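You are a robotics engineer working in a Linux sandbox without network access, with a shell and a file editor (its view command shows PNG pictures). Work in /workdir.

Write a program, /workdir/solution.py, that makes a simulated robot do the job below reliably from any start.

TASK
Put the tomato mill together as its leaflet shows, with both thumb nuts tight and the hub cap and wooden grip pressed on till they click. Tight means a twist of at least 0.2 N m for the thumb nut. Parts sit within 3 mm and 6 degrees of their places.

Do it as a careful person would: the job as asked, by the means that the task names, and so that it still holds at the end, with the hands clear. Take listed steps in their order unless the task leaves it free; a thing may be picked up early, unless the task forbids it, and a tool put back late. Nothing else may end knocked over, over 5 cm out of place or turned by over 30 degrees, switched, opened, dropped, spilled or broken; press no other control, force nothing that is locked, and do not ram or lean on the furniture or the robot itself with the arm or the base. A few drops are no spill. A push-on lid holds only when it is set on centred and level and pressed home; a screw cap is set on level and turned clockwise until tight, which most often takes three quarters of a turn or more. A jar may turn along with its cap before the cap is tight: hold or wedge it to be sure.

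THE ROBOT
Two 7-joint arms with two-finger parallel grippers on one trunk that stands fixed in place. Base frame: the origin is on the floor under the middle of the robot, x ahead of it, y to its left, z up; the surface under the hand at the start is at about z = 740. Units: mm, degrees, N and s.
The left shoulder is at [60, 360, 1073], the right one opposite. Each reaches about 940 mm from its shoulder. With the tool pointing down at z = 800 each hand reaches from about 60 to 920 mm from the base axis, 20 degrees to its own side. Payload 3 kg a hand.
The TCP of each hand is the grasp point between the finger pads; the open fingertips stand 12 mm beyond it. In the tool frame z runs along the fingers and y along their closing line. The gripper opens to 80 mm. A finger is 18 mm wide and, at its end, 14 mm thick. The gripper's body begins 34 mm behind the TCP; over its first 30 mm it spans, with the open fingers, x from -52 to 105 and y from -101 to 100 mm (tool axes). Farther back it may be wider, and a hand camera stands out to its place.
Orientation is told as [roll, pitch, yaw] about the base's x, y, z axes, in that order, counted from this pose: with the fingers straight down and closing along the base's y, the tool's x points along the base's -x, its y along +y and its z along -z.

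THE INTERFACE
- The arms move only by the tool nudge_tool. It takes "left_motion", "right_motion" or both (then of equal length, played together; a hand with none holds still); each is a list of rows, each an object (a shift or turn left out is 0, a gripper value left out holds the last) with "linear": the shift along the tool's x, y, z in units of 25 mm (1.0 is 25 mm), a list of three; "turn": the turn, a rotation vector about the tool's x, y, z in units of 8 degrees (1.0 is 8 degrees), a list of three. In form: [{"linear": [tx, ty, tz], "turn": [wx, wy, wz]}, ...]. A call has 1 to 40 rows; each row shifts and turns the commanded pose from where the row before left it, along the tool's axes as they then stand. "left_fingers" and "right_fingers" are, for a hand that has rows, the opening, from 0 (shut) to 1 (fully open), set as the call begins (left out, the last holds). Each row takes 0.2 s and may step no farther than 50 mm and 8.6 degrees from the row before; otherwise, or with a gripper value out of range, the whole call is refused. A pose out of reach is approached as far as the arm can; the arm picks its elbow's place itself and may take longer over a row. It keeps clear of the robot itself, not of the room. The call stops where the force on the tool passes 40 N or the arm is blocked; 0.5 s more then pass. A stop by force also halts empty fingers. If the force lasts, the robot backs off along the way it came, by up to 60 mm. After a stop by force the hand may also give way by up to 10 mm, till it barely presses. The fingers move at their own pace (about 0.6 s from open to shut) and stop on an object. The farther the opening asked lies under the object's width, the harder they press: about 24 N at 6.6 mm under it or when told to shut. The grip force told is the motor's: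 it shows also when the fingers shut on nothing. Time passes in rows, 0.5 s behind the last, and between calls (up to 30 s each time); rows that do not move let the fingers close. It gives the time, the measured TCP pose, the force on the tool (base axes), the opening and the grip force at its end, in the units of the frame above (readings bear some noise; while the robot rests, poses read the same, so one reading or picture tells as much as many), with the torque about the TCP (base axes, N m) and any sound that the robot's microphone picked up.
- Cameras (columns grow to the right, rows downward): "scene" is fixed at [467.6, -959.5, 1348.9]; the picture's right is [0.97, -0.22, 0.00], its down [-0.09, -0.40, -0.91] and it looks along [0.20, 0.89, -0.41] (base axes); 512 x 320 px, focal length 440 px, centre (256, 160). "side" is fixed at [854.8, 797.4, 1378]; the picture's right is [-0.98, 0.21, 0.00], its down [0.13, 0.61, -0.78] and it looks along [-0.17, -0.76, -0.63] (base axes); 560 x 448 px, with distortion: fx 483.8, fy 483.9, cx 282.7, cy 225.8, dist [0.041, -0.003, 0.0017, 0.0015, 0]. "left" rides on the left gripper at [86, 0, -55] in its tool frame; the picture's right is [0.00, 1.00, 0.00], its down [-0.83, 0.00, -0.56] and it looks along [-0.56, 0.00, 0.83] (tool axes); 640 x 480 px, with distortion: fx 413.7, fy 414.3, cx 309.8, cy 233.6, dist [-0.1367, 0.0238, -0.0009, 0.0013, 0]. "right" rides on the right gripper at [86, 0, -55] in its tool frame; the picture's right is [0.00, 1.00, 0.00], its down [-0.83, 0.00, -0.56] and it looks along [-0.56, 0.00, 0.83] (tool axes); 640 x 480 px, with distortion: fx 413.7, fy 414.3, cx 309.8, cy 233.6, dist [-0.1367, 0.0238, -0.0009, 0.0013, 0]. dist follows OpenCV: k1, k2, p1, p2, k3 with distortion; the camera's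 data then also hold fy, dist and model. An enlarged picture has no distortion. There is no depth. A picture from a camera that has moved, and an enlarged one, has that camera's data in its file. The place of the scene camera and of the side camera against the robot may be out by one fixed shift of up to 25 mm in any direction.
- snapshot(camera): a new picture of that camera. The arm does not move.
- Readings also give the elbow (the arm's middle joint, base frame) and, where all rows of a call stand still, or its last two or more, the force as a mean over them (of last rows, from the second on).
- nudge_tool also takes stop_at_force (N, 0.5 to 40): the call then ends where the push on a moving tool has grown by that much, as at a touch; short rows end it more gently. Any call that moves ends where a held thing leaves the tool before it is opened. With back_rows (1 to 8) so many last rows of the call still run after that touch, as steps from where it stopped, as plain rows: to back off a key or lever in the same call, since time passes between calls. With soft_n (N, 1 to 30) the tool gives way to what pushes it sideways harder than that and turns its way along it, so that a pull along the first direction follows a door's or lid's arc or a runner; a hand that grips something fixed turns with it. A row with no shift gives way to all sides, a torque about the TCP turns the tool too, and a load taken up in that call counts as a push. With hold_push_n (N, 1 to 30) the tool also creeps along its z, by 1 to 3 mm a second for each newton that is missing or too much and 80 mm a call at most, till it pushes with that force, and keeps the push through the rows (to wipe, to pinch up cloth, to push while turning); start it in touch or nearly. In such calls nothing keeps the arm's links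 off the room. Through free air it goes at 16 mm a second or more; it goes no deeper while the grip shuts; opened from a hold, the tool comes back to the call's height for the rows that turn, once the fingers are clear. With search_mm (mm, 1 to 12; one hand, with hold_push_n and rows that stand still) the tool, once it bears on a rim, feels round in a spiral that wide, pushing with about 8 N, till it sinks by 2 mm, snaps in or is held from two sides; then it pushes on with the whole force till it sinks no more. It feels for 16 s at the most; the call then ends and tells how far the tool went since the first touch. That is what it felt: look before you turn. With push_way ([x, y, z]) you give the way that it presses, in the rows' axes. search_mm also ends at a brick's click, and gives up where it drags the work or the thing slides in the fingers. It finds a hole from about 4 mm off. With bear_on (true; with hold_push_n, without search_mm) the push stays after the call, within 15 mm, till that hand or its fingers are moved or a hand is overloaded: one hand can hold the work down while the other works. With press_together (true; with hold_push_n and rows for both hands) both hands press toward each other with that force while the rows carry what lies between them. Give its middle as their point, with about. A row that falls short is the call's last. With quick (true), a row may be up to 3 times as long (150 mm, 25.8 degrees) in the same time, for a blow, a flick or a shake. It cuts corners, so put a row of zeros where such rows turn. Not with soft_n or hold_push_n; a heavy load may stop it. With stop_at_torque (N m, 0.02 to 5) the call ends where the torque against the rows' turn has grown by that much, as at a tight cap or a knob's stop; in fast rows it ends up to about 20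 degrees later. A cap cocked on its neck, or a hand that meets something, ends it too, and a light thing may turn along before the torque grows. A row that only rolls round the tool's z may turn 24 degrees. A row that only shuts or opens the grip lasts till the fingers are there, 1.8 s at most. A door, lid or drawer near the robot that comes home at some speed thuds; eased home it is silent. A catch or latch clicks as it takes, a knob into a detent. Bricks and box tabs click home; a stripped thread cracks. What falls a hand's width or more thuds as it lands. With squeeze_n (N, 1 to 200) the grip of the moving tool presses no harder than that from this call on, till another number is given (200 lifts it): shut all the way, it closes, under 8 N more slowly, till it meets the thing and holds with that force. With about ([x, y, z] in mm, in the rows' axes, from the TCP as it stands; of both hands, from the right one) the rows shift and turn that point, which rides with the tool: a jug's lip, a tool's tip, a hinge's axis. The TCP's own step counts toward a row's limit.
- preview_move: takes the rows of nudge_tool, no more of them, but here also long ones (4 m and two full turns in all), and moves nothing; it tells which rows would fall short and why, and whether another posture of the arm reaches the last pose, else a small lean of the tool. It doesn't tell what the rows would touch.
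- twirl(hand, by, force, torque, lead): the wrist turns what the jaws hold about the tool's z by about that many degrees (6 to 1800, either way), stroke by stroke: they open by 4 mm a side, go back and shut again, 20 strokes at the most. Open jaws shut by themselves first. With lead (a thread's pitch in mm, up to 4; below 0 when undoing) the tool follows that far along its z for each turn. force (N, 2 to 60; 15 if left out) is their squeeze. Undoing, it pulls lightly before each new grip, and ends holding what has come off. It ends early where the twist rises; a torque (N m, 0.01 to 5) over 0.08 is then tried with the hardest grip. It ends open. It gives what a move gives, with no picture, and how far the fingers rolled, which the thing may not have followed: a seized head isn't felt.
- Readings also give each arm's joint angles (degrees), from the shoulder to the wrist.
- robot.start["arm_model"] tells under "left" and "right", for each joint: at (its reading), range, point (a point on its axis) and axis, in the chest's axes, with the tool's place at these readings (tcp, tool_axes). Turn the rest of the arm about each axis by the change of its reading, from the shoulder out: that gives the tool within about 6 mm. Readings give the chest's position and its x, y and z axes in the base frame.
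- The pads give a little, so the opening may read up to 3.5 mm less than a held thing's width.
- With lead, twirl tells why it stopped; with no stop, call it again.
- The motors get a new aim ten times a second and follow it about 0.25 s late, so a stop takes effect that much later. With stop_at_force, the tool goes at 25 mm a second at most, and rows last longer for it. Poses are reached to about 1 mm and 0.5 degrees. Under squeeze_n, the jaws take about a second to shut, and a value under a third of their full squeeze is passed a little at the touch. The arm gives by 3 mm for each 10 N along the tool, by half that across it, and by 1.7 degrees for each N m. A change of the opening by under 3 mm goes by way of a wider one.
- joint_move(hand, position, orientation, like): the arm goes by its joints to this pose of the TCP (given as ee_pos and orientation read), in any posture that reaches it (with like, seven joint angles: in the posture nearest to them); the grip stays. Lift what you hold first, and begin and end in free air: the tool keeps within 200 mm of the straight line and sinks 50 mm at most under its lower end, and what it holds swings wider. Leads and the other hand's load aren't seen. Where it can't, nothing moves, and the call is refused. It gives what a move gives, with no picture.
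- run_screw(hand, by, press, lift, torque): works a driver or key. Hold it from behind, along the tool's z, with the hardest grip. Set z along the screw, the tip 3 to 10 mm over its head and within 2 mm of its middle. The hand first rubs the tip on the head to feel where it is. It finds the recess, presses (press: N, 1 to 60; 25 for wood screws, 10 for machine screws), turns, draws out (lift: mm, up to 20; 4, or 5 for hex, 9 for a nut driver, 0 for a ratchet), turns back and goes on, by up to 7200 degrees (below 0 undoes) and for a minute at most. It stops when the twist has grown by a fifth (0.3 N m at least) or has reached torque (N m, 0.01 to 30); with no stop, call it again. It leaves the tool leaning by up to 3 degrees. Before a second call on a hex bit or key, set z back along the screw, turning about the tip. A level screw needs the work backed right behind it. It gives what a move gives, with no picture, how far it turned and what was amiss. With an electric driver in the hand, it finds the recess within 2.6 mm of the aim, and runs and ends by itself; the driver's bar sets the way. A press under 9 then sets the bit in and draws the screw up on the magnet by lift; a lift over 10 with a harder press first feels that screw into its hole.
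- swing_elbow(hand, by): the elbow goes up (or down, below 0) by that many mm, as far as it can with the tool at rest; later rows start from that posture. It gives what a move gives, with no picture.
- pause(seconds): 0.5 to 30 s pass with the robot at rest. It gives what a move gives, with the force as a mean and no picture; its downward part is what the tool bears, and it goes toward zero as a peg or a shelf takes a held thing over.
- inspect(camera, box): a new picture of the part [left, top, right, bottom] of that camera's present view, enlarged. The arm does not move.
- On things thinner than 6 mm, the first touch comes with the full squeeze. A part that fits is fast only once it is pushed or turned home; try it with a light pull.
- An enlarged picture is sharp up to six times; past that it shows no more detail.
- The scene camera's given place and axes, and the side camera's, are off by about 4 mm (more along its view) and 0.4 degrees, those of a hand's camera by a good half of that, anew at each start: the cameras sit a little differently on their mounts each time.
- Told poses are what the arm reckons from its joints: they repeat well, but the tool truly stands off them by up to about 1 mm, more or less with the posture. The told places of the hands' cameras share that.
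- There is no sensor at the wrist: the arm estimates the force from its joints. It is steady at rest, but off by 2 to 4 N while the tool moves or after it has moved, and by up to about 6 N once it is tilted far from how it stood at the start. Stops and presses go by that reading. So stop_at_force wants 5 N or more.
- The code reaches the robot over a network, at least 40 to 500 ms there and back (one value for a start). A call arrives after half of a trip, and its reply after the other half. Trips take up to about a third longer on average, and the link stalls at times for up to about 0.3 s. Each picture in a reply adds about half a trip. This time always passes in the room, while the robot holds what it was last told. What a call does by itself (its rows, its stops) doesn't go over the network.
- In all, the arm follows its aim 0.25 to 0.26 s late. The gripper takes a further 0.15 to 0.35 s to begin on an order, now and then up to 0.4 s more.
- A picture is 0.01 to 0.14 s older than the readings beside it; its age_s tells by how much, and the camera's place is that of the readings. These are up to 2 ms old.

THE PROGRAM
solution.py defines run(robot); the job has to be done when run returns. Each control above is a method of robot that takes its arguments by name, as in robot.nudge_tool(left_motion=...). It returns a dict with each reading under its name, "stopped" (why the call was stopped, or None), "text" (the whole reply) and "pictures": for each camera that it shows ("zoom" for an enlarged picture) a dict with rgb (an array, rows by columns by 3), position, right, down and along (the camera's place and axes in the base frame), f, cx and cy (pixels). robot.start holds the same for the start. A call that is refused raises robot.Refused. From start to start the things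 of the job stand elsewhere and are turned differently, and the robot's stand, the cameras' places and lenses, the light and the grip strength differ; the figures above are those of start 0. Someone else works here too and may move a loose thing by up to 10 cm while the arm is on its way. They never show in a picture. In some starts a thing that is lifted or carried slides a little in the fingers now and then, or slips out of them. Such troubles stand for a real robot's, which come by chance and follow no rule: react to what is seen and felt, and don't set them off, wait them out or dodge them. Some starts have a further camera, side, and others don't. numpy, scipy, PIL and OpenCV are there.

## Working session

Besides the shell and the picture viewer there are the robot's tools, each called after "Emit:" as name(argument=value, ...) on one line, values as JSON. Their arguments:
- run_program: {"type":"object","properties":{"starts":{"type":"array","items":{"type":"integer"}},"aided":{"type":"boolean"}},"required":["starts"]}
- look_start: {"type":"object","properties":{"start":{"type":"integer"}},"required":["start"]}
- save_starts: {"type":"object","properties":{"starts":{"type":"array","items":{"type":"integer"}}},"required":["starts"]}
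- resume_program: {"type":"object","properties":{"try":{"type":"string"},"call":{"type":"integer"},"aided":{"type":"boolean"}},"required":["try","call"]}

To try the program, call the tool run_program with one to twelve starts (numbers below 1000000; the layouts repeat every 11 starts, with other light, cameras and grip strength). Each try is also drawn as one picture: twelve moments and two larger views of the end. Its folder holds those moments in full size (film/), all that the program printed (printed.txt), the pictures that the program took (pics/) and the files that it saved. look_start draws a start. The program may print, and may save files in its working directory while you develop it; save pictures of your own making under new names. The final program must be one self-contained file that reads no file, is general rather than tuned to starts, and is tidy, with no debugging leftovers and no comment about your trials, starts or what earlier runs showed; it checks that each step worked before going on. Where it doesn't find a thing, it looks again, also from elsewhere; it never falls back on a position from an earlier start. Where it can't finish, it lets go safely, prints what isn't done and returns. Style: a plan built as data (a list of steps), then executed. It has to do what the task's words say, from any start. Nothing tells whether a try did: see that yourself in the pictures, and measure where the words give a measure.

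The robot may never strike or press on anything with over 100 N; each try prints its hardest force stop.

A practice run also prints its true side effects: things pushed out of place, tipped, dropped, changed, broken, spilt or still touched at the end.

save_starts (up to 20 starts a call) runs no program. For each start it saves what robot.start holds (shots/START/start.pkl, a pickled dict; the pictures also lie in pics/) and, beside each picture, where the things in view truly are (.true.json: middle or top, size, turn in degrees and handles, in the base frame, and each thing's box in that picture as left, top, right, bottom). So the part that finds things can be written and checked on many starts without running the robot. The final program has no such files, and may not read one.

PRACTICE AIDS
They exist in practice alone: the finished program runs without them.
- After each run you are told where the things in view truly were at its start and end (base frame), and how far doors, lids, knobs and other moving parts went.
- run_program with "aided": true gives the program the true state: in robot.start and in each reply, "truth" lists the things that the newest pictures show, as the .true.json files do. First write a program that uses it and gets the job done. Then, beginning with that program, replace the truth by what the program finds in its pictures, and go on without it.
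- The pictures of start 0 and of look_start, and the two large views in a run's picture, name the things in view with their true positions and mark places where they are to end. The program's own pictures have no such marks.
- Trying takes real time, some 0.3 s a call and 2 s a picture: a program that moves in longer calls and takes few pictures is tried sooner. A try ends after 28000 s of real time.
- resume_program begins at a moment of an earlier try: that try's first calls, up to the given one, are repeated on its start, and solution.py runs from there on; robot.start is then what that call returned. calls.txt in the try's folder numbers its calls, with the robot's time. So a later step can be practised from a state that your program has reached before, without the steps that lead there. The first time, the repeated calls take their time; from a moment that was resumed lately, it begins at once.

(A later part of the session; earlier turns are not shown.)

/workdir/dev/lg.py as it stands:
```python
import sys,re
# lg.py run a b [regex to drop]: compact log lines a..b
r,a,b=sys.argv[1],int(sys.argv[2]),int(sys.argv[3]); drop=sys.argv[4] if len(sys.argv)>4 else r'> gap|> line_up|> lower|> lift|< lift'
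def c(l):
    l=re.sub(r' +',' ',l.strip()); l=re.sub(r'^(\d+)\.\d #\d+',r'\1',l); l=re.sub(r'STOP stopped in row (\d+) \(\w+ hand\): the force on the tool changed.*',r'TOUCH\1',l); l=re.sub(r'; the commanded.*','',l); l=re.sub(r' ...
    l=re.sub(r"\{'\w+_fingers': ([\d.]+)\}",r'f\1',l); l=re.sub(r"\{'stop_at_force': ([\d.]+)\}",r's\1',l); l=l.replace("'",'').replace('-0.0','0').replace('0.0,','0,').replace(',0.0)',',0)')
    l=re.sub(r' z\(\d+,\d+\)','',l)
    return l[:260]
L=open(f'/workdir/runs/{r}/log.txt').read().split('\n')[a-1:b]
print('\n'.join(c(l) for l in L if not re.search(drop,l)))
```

```bash
cd /workdir; python3 dev/lg.py 026_start20 14 60 '> gap|> line_up|> lower|> lift|< lift|search_about' | cut -c1-210;  echo ...; python3 dev/lg.py 026_start20 640 1010 '> gap|> line_up|> lower|> lift|< lift|search_about|f1.0|take_look' | cut -c1-210
```

```text
34 . l 4 (696.3,86.1,799.7) (-0.1,-0.1,-82.5) F (0.3,0.8,1.5) w 42.0
34 fit7 refit look_close bridge [l6] e0.81 c0.46 s0.98 d (0.5,-1.8,-0.1) (0,0,0) mid (696.1,85.0,745.9) y97.4 t0.0 TRUE (696,86,746) y-83.0 t0
36 . l 3 (696.6,85.3,779.9) (-0.1,-0.1,-82.5) F (0,1.8,-0.1) w 42.0
38 . l 2 s9 (696.0,85.1,771.9) (0.4,0.1,-82.5) F (-0.5,1.6,-1.4) w 42.0
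40 . l 4 s9 (696.2,85.3,753.9) (0.4,0.1,-82.5) F (0.6,1.2,-1.3) w 42.0
42 . l 3 f0.0 (696.2,85.3,754.0) (0.4,0,-82.5) F (0.8,1.1,-1.3) w 27.8
43 . l 4 s14 (695.6,85.4,767.6) (0.3,0.1,-82.5) F (0.4,0.7,-2.3) w 27.8
43 fit8 see_held bridge [l7] e0.84 c0.65 s0.85 d (0,0.2,0) (0.1,0.1,0) mid (695.6,85.7,759.6) y97.5 t0.3 TRUE (696,86,760) y-83.0 t0
43 fit9 see_held bridge [l7] e0.84 c0.65 s0.85 d (0,0.3,5.0) (0.1,0.1,0) mid (695.6,85.7,759.6) y97.5 t0.3 TRUE (696,86,760) y-83.0 t0
43 > set_down left
47 . l 11 (602.3,-17.7,780.6) (0.3,0.1,-82.6) F (-1.1,-0.9,-0.2) w 0.0 J(28,44,8,100,-9,37,-42) STOP r10 the held thing left the tool
47 TROUBLE the bridge slipped out of the fingers
47 > survey stand
48 . l 4 (603.0,-15.9,955.2) (0.4,0,-82.5) F (-0.7,1.7,1.5) w 0.0
52 . l 14 f1.0 (640.7,300.8,1040.5) (0,8.4,0.2) F (-0.4,0.3,0.1) w 80.0 J(12,12,-7,105,2,71,4)
55 . l 6 f1.0 (640.3,129.7,1039.6) (0.2,7.8,0.1) F (0.6,-0.4,-0.2) w 80.0
58 . l 8 f1.0 (460.4,340.1,1102.7) (-0.2,0.2,-0.4) F (-0.2,0.4,1.1) w 80.0 J(15,-28,-11,141,-5,66,7)
60 . r 10 f1.0 (639.4,-19.1,1039.2) (-0.3,8.2,-0.2) F (-0.8,0.6,1.9) w 80.0 J(16,29,17,82,-4,77,33)
63 . r 6 f1.0 (640,-188.9,1039.5) (0.3,7.9,0.2) F (-0.9,1.1,0.4) w 80.0
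63 fit18 refit recheck nut [l8, l9, r10, r11] e0.32 c0.59 s1.00 d (-1.9,0.9,0.1) (0,0,0) mid (634.6,72.0,747.1) y0 t0.0 TRUE (634,72,750) y-16.0 t32
63 sightings24 bridge (654,55,764) t0 m0.90 sc0.98 q0.52 | (660,55,746) t0 m0.86 sc1.03 q0.40 | (655,36,764) t0 m0.82 sc0.87 q0.50 TRUE (660,55,751) y-88.0 t24
63 > seek_on_table bridge
68 . r 7 f1.0 (459.9,-341.0,1101.6) (0.2,0,0) F (0.4,1.4,1.7) w 80.0
68 > take_lookout left
73 . l 13 f1.0 (565.0,103.7,954.6) (0.1,-14.0,-26.9) F (-0.9,0.4,0.3) w 80.0 J(28,7,-1,133,0,26,0)
74 . l 1 (565.1,103.8,912.2) (0.1,-14.1,-26.8) F (-0.2,0.7,0.3) w 80.0
74 < take_lookout (1.0)
74 fit25 refit turned_best bridge [l12] e0.34 c0.53 s0.96 d (2.2,0.1,0.1) (0,0,0.1) mid (656.5,55.1,764.1) y91.6 t0.0 TRUE (660,55,751) y-88.0 t24
...
579 > pick bridge left
591 . l 2 (573.5,119.2,954.7) (0.1,-14.1,-24.9) F (0.1,1.2,0.4) w 79.2
595 . l 10 f0.33 (631.9,11.4,954.6) (9.4,-0.6,-88.7) F (0.7,1.1,0.5) w 25.8 J(-2,30,38,104,-31,47,-37)
595 fit413 refit recheck bridge [l78] e0.36 c0.06 s0.51 d (2.7,0.7,0) (0.1,0.2,0.5) mid (638.0,61.6,773.1) y92.0 t80.4 TRUE (663,56,750) y-88.0 t20
595 TROUBLE the bridge cant be seen where last found
595 > survey bridge
600 . l 15 f1.0 (638.9,300.1,1040.8) (0,7.8,0) F (-1.5,0.4,1.1) w 80.0 J(-17,13,24,106,-5,70,9)
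603 . l 6 f1.0 (640.2,130.3,1040.4) (0.2,7.9,0.2) F (-1.1,1.0,-0.8) w 80.0
605 . l 8 f1.0 (459.8,339.9,1102.7) (-0.3,-0.3,-0.1) F (-0.8,-0.9,1.2) w 80.0 J(-18,-29,19,142,10,66,-6)
608 . r 10 f1.0 (639.3,-19.8,1038.4) (-0.1,8.2,0.2) F (-0.9,1.5,1.1) w 79.8 J(66,38,-51,81,32,83,13)
611 . r 6 f1.0 (638.9,-190.8,1040.2) (0.1,8.1,0.2) F (-1.7,1.3,1.1) w 79.8
611 fit419 refit recheck nut [l79, l80, r81, r82] e0.34 c0.55 s1.00 d (1.9,-0.4,0) (0,0,0) mid (635.6,72.7,747.0) y0 t0.0 TRUE (634,72,750) y-17.0 t37
611 sightings422 bridge (657,56,764) t0 m0.92 sc1.00 q0.53 | (663,57,746) t0 m0.90 sc1.07 q0.43 | (657,39,764) t0 m0.83 sc0.88 q0.51 TRUE (663,56,750) y-88.0 t20
611 > seek_on_table bridge
618 . r 7 f1.0 (459.9,-339.0,1102.9) (0.1,-0.1,-0.2) F (0.4,0.3,2.6) w 79.8
622 . l 13 f1.0 (567.0,104.0,954.2) (-0.1,-13.6,-26.7) F (-1.2,3.1,0.5) w 80.0 J(-6,9,33,132,-10,27,7)
623 . l 1 (566.3,102.8,912.1) (-0.2,-13.8,-26.7) F (0.1,0.5,1.5) w 80.0
623 fit423 refit turned_best bridge [l83] e0.34 c0.54 s0.96 d (-1.4,-1.6,0) (0,0,0) mid (655.2,54.5,764.0) y91.9 t0.0 TRUE (663,56,750) y-88.0 t20
623 < gap (-138.7,134.6)
623 > bring_on bridge
623 > shove bridge left
646 . l 1 (566.3,104.3,953.7) (0.2,-14.0,-26.7) F (-0.2,0.2,-0.2) w 80.0
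651 . l 25 f1.0 (629.8,-36.6,955.4) (0.2,-0.1,161.1) F (-1.1,-0.5,-0.2) w 80.0 J(-6,46,54,88,-39,66,-143)
654 . l 3 f0.0 (629.9,-36.4,955.4) (0.2,-0.1,160.9) F (-0.9,0,0.2) w 0.0
657 . l 8 (629.6,-37.6,778.6) (0.2,-0.1,160.9) F (-0.9,1.4,1.6) w 0.0 J(0,61,44,87,-49,53,-139)
659 . l 8 s8 (629.5,-36.2,756.7) (-0.2,0.2,160.9) F (-1.2,1.7,2.4) w 0.0
662 . l 7 s12 (638.7,-11.3,756.9) (-0.1,0.2,160.9) F (-0.1,0.3,-0.8) w 0.0
663 . l 1 s8 (637.3,-14.4,755.8) (-0.2,0.2,160.9) F (0.4,1.1,-0.7) w 0.0
664 . l 3 f0.0 (637.4,-14.3,755.8) (-0.2,0.2,160.9) F (0.2,1.0,-0.8) w 0.0
666 . l 3 (637.1,-14.6,800.0) (-0.2,0.2,160.9) F (0.6,-1.0,0) w 0.0
666 > seek_on_table bridge
668 . l 4 (637.2,-14.1,954.9) (-0.2,0.3,160.9) F (0.1,-0.4,1.1) w 0.0
674 . l 25 f1.0 (575.6,119.1,954.3) (-0.3,-14.0,-24.7) F (1.1,0.6,1.2) w 79.2 J(-8,9,32,132,-10,26,7)
675 . l 2 (576.1,119.9,897.4) (-0.2,-14.1,-24.8) F (0.1,0.9,0.9) w 79.2
675 fit473 refit turned_best bridge [l85] e0.61 c0.64 s0.96 d (-4.4,-1.1,-0.1) (-0.3,-2.2,0.1) mid (663.2,73.7,750.5) y92.1 t17.7 TRUE (664,56,750) y-88.0 t17
675 > shove bridge left
683 . l 2 (576.8,119.4,954.4) (0,-13.8,-24.8) F (-0.7,0.2,1.4) w 79.2
685 . l 8 f1.0 (640.8,185.4,955.3) (0.2,-0.1,11.2) F (-0.5,0.2,1.2) w 79.2 J(-7,19,25,113,-11,50,35)
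685 fit475 refit recheck nut [l86] e0.38 c0.58 s0.93 d (2.2,-2.4,0) (0,0,0) mid (635.9,70.7,747.0) y0 t0.0 TRUE (634,72,750) y-17.0 t37
688 . l 3 f0.0 (640.8,185.6,955.1) (0.2,-0.2,11.1) F (-0.4,-0.2,1.1) w 0.0
690 . l 8 (641.9,184.8,776.8) (0.2,-0.2,11.1) F (0.2,0.9,0.8) w 0.0 J(-2,39,18,112,-22,32,42)
693 . l 8 s8 (641.1,186.5,755.2) (0.2,-0.2,11.1) F (0.7,2.6,0.5) w 0.0
695 . l 7 s12 (646.0,159.6,755.7) (0.2,-0.2,11.1) F (0.7,0.1,0.5) w 0.0
696 . l 1 s8 (645.8,162.9,755.9) (0.2,-0.2,11.1) F (1.1,0.1,0.4) w 0.0
698 . l 3 f0.0 (645.8,162.8,755.9) (0.2,-0.2,11.1) F (0.9,0.5,0.4) w 0.0
699 . l 3 (645.7,163.2,800.9) (-0.1,0.1,11.0) F (-0.5,1.2,-0.2) w 0.0
699 > seek_on_table bridge
701 . l 4 (645.4,163.6,955.3) (-0.1,0.1,11.0) F (0.4,0.9,0.7) w 0.0
704 . l 8 f1.0 (576.9,101.0,954.6) (0,-14.1,-26.7) F (-0.3,0.5,1.0) w 79.8 J(-6,11,33,130,-12,27,8)
706 . l 2 (576.9,100.5,897.0) (0,-14.0,-26.7) F (-0.4,0.2,1.5) w 79.8
706 fit477 refit turned_best bridge [l87] e0.81 c0.70 s0.95 d (-2.5,1.8,-0.2) (0.5,-0.6,0.5) mid (664.5,55.5,750.2) y92.6 t17.1 TRUE (665,55,750) y-88.0 t17
706 > shove bridge left
714 . l 2 (576.8,101.3,955.1) (0,-14.0,-26.7) F (0.1,0.6,0.6) w 79.8
720 . l 25 f1.0 (632.8,-37.3,954.9) (-0.2,0.1,161.1) F (-1.0,0.8,0.1) w 79.8 J(-6,47,55,87,-41,67,-142)
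720 fit481 refit recheck nut [l88] e0.46 c0.73 s0.90 d (-0.7,2.8,0) (0,0,0) mid (635.2,73.5,747.0) y0 t0.0 TRUE (634,72,750) y-17.0 t37
723 . l 3 f0.0 (632.5,-37.4,954.8) (-0.1,0.1,161.3) F (-1.2,0.9,-0.3) w 0.0
725 . l 8 (632.4,-38.0,778.1) (-0.1,0.2,161.3) F (1.8,1.4,1.8) w 0.0 J(-1,62,45,86,-51,54,-138)
728 . l 8 s8 (632.7,-37.5,754.6) (0.2,-0.2,161.3) F (0.9,1.4,1.5) w 0.0
730 . l 7 s12 (642.0,-12.0,755.7) (0.2,-0.2,161.3) F (0.8,0.7,1.2) w 0.0
731 . l 1 s8 (641.0,-14.5,754.9) (0.2,-0.2,161.3) F (0.6,0.9,0.9) w 0.0
733 . l 3 f0.0 (640.9,-14.6,754.8) (0.2,-0.2,161.3) F (0.5,1.2,0.5) w 0.0
734 . l 3 (640.1,-14.9,800.5) (0.2,-0.2,161.3) F (0,-0.3,0.5) w 0.0
734 > seek_on_table bridge
736 . l 4 (640.3,-14.6,954.5) (0.3,-0.2,161.3) F (0.1,1.2,-0.5) w 0.0
742 . l 25 f1.0 (580,119.5,954.5) (-0.2,-14.1,-24.9) F (0.9,0.3,2.0) w 80.0 J(-11,10,35,132,-11,27,8)
743 . l 2 (578.9,119.1,896.2) (-0.1,-14.1,-25.1) F (-0.9,0,2.6) w 80.0
743 fit482 refit turned_best bridge [l89] e0.31 c0.58 s0.96 d (-3.2,-1.2,0) (-0.3,-0.3,0.8) mid (667.8,73.4,750.1) y93.3 t16.7 TRUE (665,56,746) y-86.0 t0
743 > pick bridge left
755 . l 2 (579.3,119.6,954.1) (-0.2,-14.1,-25.0) F (-0.3,1.7,1.5) w 80.0
759 . l 14 f0.53 (662.2,-15.7,954.6) (-3.7,27.0,-87.2) F (0.8,0.7,-0.6) w 42.0 J(23,57,30,51,-40,100,-40)
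759 fit528 refit recheck bridge [l90] e0.17 c0.28 s1.00 d (2.8,0,0) (-0.1,0,1.6) mid (657.5,64.9,755.6) y96.0 t3.5 TRUE (665,56,746) y-86.0 t0
759 fit531 refit recheck nut [l90] e0.34 c0.45 s0.69 d (1.5,-4.6,0) (0,0,0) mid (637.4,66.1,747.0) y0 t0.0 TRUE (624,72,747) y-14.0 t0
759 TROUBLE the bridge cant be seen where last found
759 > survey bridge
764 . l 16 f1.0 (640.2,300.1,1039.9) (0.1,8.0,0.1) F (1.0,-0.1,-0.2) w 80.0 J(-18,13,25,106,-5,70,10)
766 . l 6 f1.0 (640,129.7,1039.0) (0.4,8.1,0) F (-0.9,1.3,-0.4) w 80.0
769 . l 8 f1.0 (460.1,339.8,1102.8) (-0.2,-0.1,-0.2) F (1.2,0.8,0.3) w 80.0 J(-17,-29,18,141,10,66,-6)
773 . r 10 f1.0 (639.3,-20.9,1040.3) (0.1,7.8,0) F (1.8,0.8,1.0) w 79.8 J(65,37,-48,82,30,81,14)
776 . r 6 f1.0 (640.6,-188.7,1040.0) (0,7.8,0) F (1.6,0,0.2) w 79.8
776 fit537 refit recheck nut [l91, l92, r93, r94] e0.25 c0.37 s1.00 d (0,0.8,0) (0,0,0) mid (635.9,71.5,747.0) y0.0 t0.0 TRUE (624,72,747) y-14.0 t0
776 sightings540 bridge (665,57,746) t0 m1.03 sc1.00 q0.71 | (666,40,746) t0 m0.85 sc0.86 q0.56 | (660,57,764) t0 m0.82 sc0.91 q0.46 TRUE (665,56,746) y-86.0 t0
776 > seek_on_table bridge
782 . r 7 f1.0 (460.3,-339.2,1103.2) (-0.1,-0.2,0.1) F (2.6,0.8,1.2) w 79.8
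786 . l 13 f1.0 (574.3,103.7,955.1) (0.3,-13.7,-26.7) F (-0.4,0.2,1.5) w 80.0 J(-5,10,31,131,-11,27,8)
787 . l 2 (575.2,103.5,893.4) (0,-14.1,-26.6) F (0,1.4,1.4) w 80.0
787 fit541 refit turned_best bridge [l95] e0.73 c0.62 s0.96 d (-0.1,-0.7,-0.3) (0,0,-0.1) mid (664.8,56.0,745.7) y93.5 t0.0 TRUE (665,56,746) y-86.0 t0
787 sightings542 nut (624,72,747) t0 m1.02 sc1.04 q0.66 | (624,73,747) t179 m0.72 sc0.87 q0.33 | (624,69,753) t90 m0.61 sc0.65 q0.38 TRUE (624,72,747) y-14.0 t0
787 > seek_on_table nut
793 . l 2 (574.8,104.1,955.0) (-0.1,-14.1,-26.6) F (0.2,2.0,1.7) w 80.0
794 . l 3 f1.0 (531.3,120.1,954.7) (-0.1,-14.3,-26.6) F (-0.3,1.5,0.8) w 80.0
795 . l 2 (530.8,118.9,896.5) (0.1,-14.1,-27.2) F (-2.0,2.1,1.9) w 80.0
795 fit543 refit turned_best nut [l96] e0.84 c0.83 s0.85 d (-0.2,-0.5,0) (0,0,0) mid (624.0,71.4,747.0) y0 t0.0 TRUE (624,72,747) y-14.0 t0
795 fit544 refit either_way nut [l96] e0.46 c0.85 s0.90 d (4.1,-2.3,0.2) (0,0,0) mid (628.1,69.0,747.2) y180.0 t180.0 TRUE (624,72,747) y-14.0 t0
795 fit545 either_way nut~ [l96] e0.16 c0.89 s0.75 d (0.3,0,0.1) (0,0,0) mid (628.4,69.1,747.1) y180.0 t180.0 TRUE (624,72,747) y-14.0 t0
795 < gap (-150,129.3)
795 > bring_on bridge
795 > pick nut left
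808 . l 2 (531.6,120,955.1) (0,-14.0,-27.1) F (0.4,1.4,1.5) w 80.0
811 . l 7 f0.51 (623.8,71.5,954.8) (0,0.3,0.3) F (-1.6,1.0,1.1) w 40.9
813 . l 4 (624.8,71.1,800.2) (-0.1,0.1,0.1) F (0.2,1.8,1.1) w 40.9
813 fit551 refit look_close nut [l98] e0.91 c0.81 s0.88 d (0.5,0.1,0) (0,0,0) mid (624.5,71.5,747.0) y0 t0.0 TRUE (624,72,747) y-14.0 t0
813 fit552 refit either_way nut [l98] e0.42 c0.86 s0.92 d (2.7,0.1,0.1) (0,0,0) mid (627.3,71.6,747.1) y-180.0 t180.0 TRUE (624,72,747) y-14.0 t0
813 fit553 either_way nut~ [l98] e0.26 c0.85 s0.86 d (0.5,0.1,0.2) (0,0,0) mid (627.8,71.6,747.2) y-180.0 t180.0 TRUE (624,72,747) y-14.0 t0
815 . l 3 (625.0,71.8,780.9) (-0.1,0.1,0.2) F (-0.5,1.1,1.0) w 40.9
817 . l 2 s9 (624.6,71.7,772.7) (-0.1,0.1,0.1) F (-0.3,1.4,0.2) w 40.9
818 . l 4 s9 (624.5,71.3,754.9) (-0.1,0.1,-0.1) F (-0.2,-0.4,1.2) w 40.9
820 . l 3 f0.0 (624.3,71.7,754.9) (0,0.1,-0.2) F (0,-0.5,0.5) w 25.5
822 . l 4 s14 (623.7,71.4,768.7) (0,0.1,-0.3) F (0.2,-1.2,-0.1) w 25.5
822 fit554 see_held nut [l99] e0.85 c0.82 s0.80 d (0.5,-0.1,0.1) (0,-0.7,0) mid (624.1,71.3,760.7) y-0.3 t0.6 TRUE (624,72,761) y-14.0 t0
822 > set_down left
825 . l 11 (671.6,280.9,769.5) (-0.1,0.2,-0.3) F (0.1,-0.5,0.1) w 25.5 J(-13,42,20,110,-25,33,23)
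826 . l 1 (671.9,280.9,767.3) (0,0.1,-0.3) F (0,-0.2,0) w 25.5
829 . l 10 s6 (672.1,281.3,755.0) (0.2,-0.3,0.2) F (-0.4,0.6,0.3) w 25.5 TOUCH10
830 . l 1 s20 (672.1,281.3,755.0) (0.2,-0.3,0.2) F (-0.8,0.6,0.5) w 25.5
830 > let_go left
832 . l 2 f0.51 (671.3,281.1,755.2) (0.2,-0.3,0.2) F (-0.3,0.6,0.8) w 40.6
834 . l 5 (671.2,281.0,800.6) (0.2,-0.3,0.2) F (0,0.2,0.7) w 40.6
834 > shove bridge left
845 . l 4 (671.7,281.3,955.2) (0.2,-0.4,0.2) F (0.2,1.9,1.1) w 40.6
848 . l 9 f1.0 (705.4,-25.4,953.9) (0.1,0.1,26.2) F (-0.5,0.4,-0.4) w 79.5 J(16,47,23,69,-18,68,65)
850 . l 3 f0.0 (704.9,-25.8,954.0) (-0.1,0.1,25.9) F (-1.3,0.5,0) w 0.0
853 . l 8 (705.6,-26.5,777.4) (-0.1,0.1,25.9) F (-0.4,0.3,1.8) w 0.0 J(17,62,20,69,-22,53,67)
855 . l 8 s8 (704.5,-25.4,754.4) (-0.1,0.1,25.9) F (-0.3,1.4,0.5) w 0.0
863 . l 32 s12 (647.8,89.4,754.4) (-0.1,0.1,25.9) F (0.9,-0.8,1.1) w 0.0
864 . l 1 s8 (649.2,86.9,754.8) (-0.1,0.1,25.9) F (0.7,0,1.4) w 0.0
865 . l 3 f0.0 (649.3,86.9,754.8) (-0.1,0.1,25.9) F (0.4,0.1,1.2) w 0.0
866 . l 3 (649.5,86.7,799.1) (-0.1,0.1,25.9) F (0.7,-1.1,1.9) w 0.0
866 > seek_on_table bridge
869 . l 4 (649.1,86.8,954.9) (-0.1,0.1,25.9) F (-0.7,0.7,0.2) w 0.0
871 . l 9 f1.0 (515.7,199.7,954.7) (0.3,-14.3,-19.3) F (-0.7,1.5,0.6) w 79.8 J(-14,-6,34,149,8,22,-5)
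873 . l 2 (516.4,199.6,892.6) (0,-13.8,-19.1) F (-0.3,0.4,1.0) w 79.8
873 fit561 refit turned_best bridge [l101] e0.17 c0.36 s0.97 d (-0.3,2.2,0) (0,0,2.2) mid (611.3,166.9,746.0) y95.7 t0.0 TRUE (620,83,746) y-92.0 t0
873 TROUBLE the bridge cant be seen where it was slid to
873 > survey bridge
880 . l 2 (515.7,199.6,955.5) (-0.2,-14.0,-19.1) F (-0.5,1.8,0.4) w 79.8
883 . l 8 f1.0 (640.2,299.5,1040.1) (0.2,8.0,0.1) F (1.0,2.0,-1.3) w 79.8 J(-20,14,28,106,-6,70,10)
886 . l 6 f1.0 (639.7,130.4,1039.8) (0.2,8.1,0.1) F (-1.3,1.4,1.0) w 79.8
889 . l 8 f1.0 (459.6,341.1,1102.2) (-0.3,-0.1,0) F (0.3,1.1,-0.1) w 79.8 J(-22,-30,22,141,12,67,-7)
893 . r 10 f1.0 (639.2,-20.5,1039.6) (-0.1,8.1,0) F (1.3,1.4,0.4) w 79.8 J(64,37,-48,81,29,82,14)
896 . r 6 f1.0 (640.2,-190.2,1040.1) (0,8.1,0.1) F (1.2,1.8,0) w 79.8
896 sightings613 bridge (620,84,746) t0 m0.97 sc1.01 q0.61 | (617,81,764) t0 m0.76 sc0.91 q0.36 | (717,119,772) t90 m0.73 sc0.82 q0.41 TRUE (620,83,746) y-92.0 t0
896 > seek_on_table bridge
901 . r 7 f1.0 (460.7,-339.7,1103.1) (-0.1,-0.1,-0.1) F (0.9,1.7,1.5) w 79.8
904 . l 12 f1.0 (564.3,112.8,954.7) (0,0,-26.5) F (-1.1,1.5,-0.8) w 79.8 J(-10,13,37,123,-11,47,7)
905 . l 1 (563.7,112.7,914.5) (-0.1,0,-26.4) F (0.4,1.7,0.3) w 79.8
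905 fit614 refit turned_best bridge [l106] e0.80 c0.54 s1.00 d (-0.3,-0.8,-0.1) (0,0,-0.2) mid (619.2,82.8,745.9) y87.5 t0.0 TRUE (620,83,746) y-92.0 t0
905 < gap (-150,162.3)
905 > bring_on bridge
905 > pick bridge right
908 . l 1 (564.1,112.1,955.1) (-0.1,-0.1,-26.4) F (-0.4,-0.3,0.3) w 79.8
911 . l 11 f1.0 (459.2,339.1,1102.9) (-0.1,0,0.1) F (-1.7,-0.2,0.4) w 79.8 J(-22,-30,22,141,12,67,-7)
915 . r 12 f0.53 (615.4,12.5,954.3) (0.2,0.1,87.8) F (0.7,0.4,0.2) w 41.8 J(70,35,-43,96,27,59,-70)
918 . r 4 (616.0,12.5,800.3) (0.1,0.1,87.6) F (1.0,-1.4,0.6) w 41.8
918 fit618 refit look_close bridge [r108] e0.88 c0.72 s0.95 d (0.7,1.2,0.2) (0,0,0.1) mid (619.9,84.0,746.2) y87.6 t0.0 TRUE (620,83,746) y-92.0 t0
920 . r 3 (616.6,14.4,780.0) (0.1,0.1,87.7) F (1.0,0.3,1.9) w 41.8
921 . r 2 s9 (616.6,14.1,771.9) (0.1,0.1,87.6) F (0.4,0.7,0.9) w 41.8
923 . r 4 s9 (616.7,14.9,754.2) (0.1,0,87.7) F (1.6,-0.5,1.6) w 41.8
925 . r 3 f0.0 (616.7,14.6,753.9) (0.1,0,87.6) F (1.9,0,1.5) w 27.8
926 . r 4 s14 (616.5,13.5,767.8) (0.1,0.2,87.6) F (0.5,0.4,-1.0) w 27.8
926 fit619 see_held bridge [r109] e0.89 c0.58 s0.39 d (0,-0.5,-0.2) (-0.2,0,0) mid (619.4,83.0,759.4) y87.6 t0.4 TRUE (620,82,759) y-92.0 t0
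926 fit620 see_held bridge [r109] e0.91 c0.57 s0.41 d (0,-0.6,4.0) (-0.7,0.1,0) mid (619.4,82.9,758.6) y87.6 t0.9 TRUE (620,82,759) y-92.0 t0
926 > set_down right
929 . r 8 (596.7,-149.0,781.7) (-0.1,-0.2,87.3) F (0.6,0.1,-0.5) w 27.8 J(58,40,-35,118,41,34,-93)
930 . r 1 (598.4,-148.9,765.8) (-0.1,-0.1,87.3) F (0.2,-1.0,0) w 27.8
933 . r 9 s6 (598.2,-149.3,754.1) (-0.1,-0.1,87.3) F (0.3,-0.8,2.2) w 27.8 TOUCH8
934 . r 1 s20 (598.0,-149.4,754.5) (-0.1,-0.1,87.3) F (0.2,-0.8,0.8) w 27.8
934 > let_go right
935 . r 2 f0.53 (598.3,-149.4,754.5) (-0.1,0,87.6) F (0.7,-0.5,1.6) w 41.8
937 . r 5 (597.4,-149.4,799.1) (-0.1,0,87.6) F (0.8,0.7,1.1) w 41.8
937 > pick bridge left
939 . r 4 (597.9,-148.9,955.0) (-0.1,-0.1,87.6) F (1.1,-0.4,-0.2) w 41.8
943 . r 13 f1.0 (460.5,-340,1102.9) (0,-0.1,-0.2) F (1.2,1.7,1.4) w 79.8 J(52,-38,-42,140,-26,72,25)
947 . l 13 f0.53 (600.8,-79.1,953.2) (-0.2,0.2,-92.4) F (0.8,0.8,0.5) w 41.8 J(9,39,39,88,-27,62,-38)
949 . l 4 (600.8,-78.5,797.9) (-0.1,0.1,-92.3) F (-0.2,1.5,-0.7) w 41.8
949 fit625 refit look_close bridge [l111] e0.83 c0.54 s0.98 d (0.2,-1.4,-0.2) (0,0,0.3) mid (601.2,-80.4,745.8) y87.8 t0.0 TRUE (601,-81,746) y-92.0 t0
952 . l 3 (600.8,-80.4,780.5) (-0.1,0.1,-92.3) F (-0.6,1.0,1.0) w 41.8
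953 . l 2 s9 (601.3,-80.5,772.0) (-0.1,0.1,-92.3) F (0.1,1.2,1.8) w 41.8
954 . l 4 s9 (601.0,-80.2,754.1) (-0.1,0.1,-92.3) F (-1.0,0.1,1.8) w 41.8
956 . l 3 f0.0 (601.2,-80.1,754.3) (-0.1,0.1,-92.3) F (-0.5,0.6,1.7) w 27.8
958 . l 4 s14 (601.3,-80.8,768.3) (-0.1,0.1,-92.3) F (-0.7,0.4,1.0) w 27.8
958 fit626 see_held bridge [l112] e0.85 c0.69 s0.84 d (-0.1,-0.9,-0.1) (-0.2,0,0.1) mid (601.2,-81.7,760.2) y87.8 t0.2 TRUE (601,-81,760) y-92.0 t0
963 . l 19 (776.8,120,954.2) (0,0,-94.1) F (-0.4,1.0,0) w 27.8 J(-3,50,34,67,-27,70,-64)
964 . l 1 (777.2,120.3,953.8) (0,0.1,-94.1) F (-0.3,1.2,0.1) w 27.8
964 > watch bridge bridge
968 . r 11 f1.0 (559.8,34.8,1034.4) (0.2,-39.7,21.9) F (-0.2,0.4,0.6) w 79.8 J(70,9,-35,128,-37,7,50)
969 . r 1 (559.5,35.3,1034.1) (0.3,-39.8,22.0) F (0.4,0.6,0.6) w 79.8
969 fit629 see_held bridge [l113] e0.84 c0.68 s0.84 d (0,-0.2,-0.1) (0.1,0,0) mid (777.3,119.6,945.0) y86.1 t0.1 TRUE (777,120,945) y-94.0 t0
969 fit632 views_of stand+ [l113] e0.68 c0.00 s0.00 d (-0.1,0.2,0) (0,0,-0.1) mid (777.2,120,828.0) y-94.0 t0.0 TRUE (778,119,828) y-94.0 t0
969 fit633 views_of stand~ [l113] e0.66 c0.40 s0.16 d (0.1,-0.5,0.1) (0,0,0) mid (777.3,119.5,828.1) y-94.0 t0.0 TRUE (778,119,828) y-94.0 t0
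969 fit634 views_of stand+ [r114] e0.52 c0.78 s0.10 d (0.1,0.2,0.3) (0,0,0) mid (777.3,120.2,828.3) y-93.9 t0.0 TRUE (778,119,828) y-94.0 t0
```

```bash
cd /workdir; ls; wc -l src/*; cat dev/ed.py; cat dev/build.sh
```

```text
dev
mk
pics
runs
shots
solution.py
src
start0
v
   224 src/a_shapes.py
    55 src/b_models.py
   270 src/c_vision.py
    97 src/d_search.py
   182 src/e_hands.py
   197 src/f_parts.py
   183 src/g_bench.py
   281 src/h_planning.py
   756 src/i_job.py
  2245 total
def sub(path,a,b,n=1):
    path='/workdir/src/'+path; s=open(path).read(); assert s.count(a)==n or (n==0 and a in s),(path,a,s.count(a))
    open(path,'w').write(s.replace(a,b))
def between(path,a,b,new):
    path='/workdir/src/'+path; s=open(path).read(); i=s.index(a); j=s.index(b,i+1) if b else len(s)
    open(path,'w').write(s[:i]+new+s[j:])
cd /workdir; cat src/[a-z]_*.py > solution.py
if [ "$1" != final ]; then
echo "_TRACED='carry_out survey pick set_down drag bring_on watch line_up lower= confirm let_go screw_on press_on lift= true_up askew= twist= shove seek_on_table seek_on_guide take_lookout= gap='.split()" >> solution.py
cat dev/wrap.py >> solution.py; [ -n "$1" ] && echo "$1" >> solution.py; fi
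python3 -c "import ast;ast.parse(open('solution.py').read())"
```

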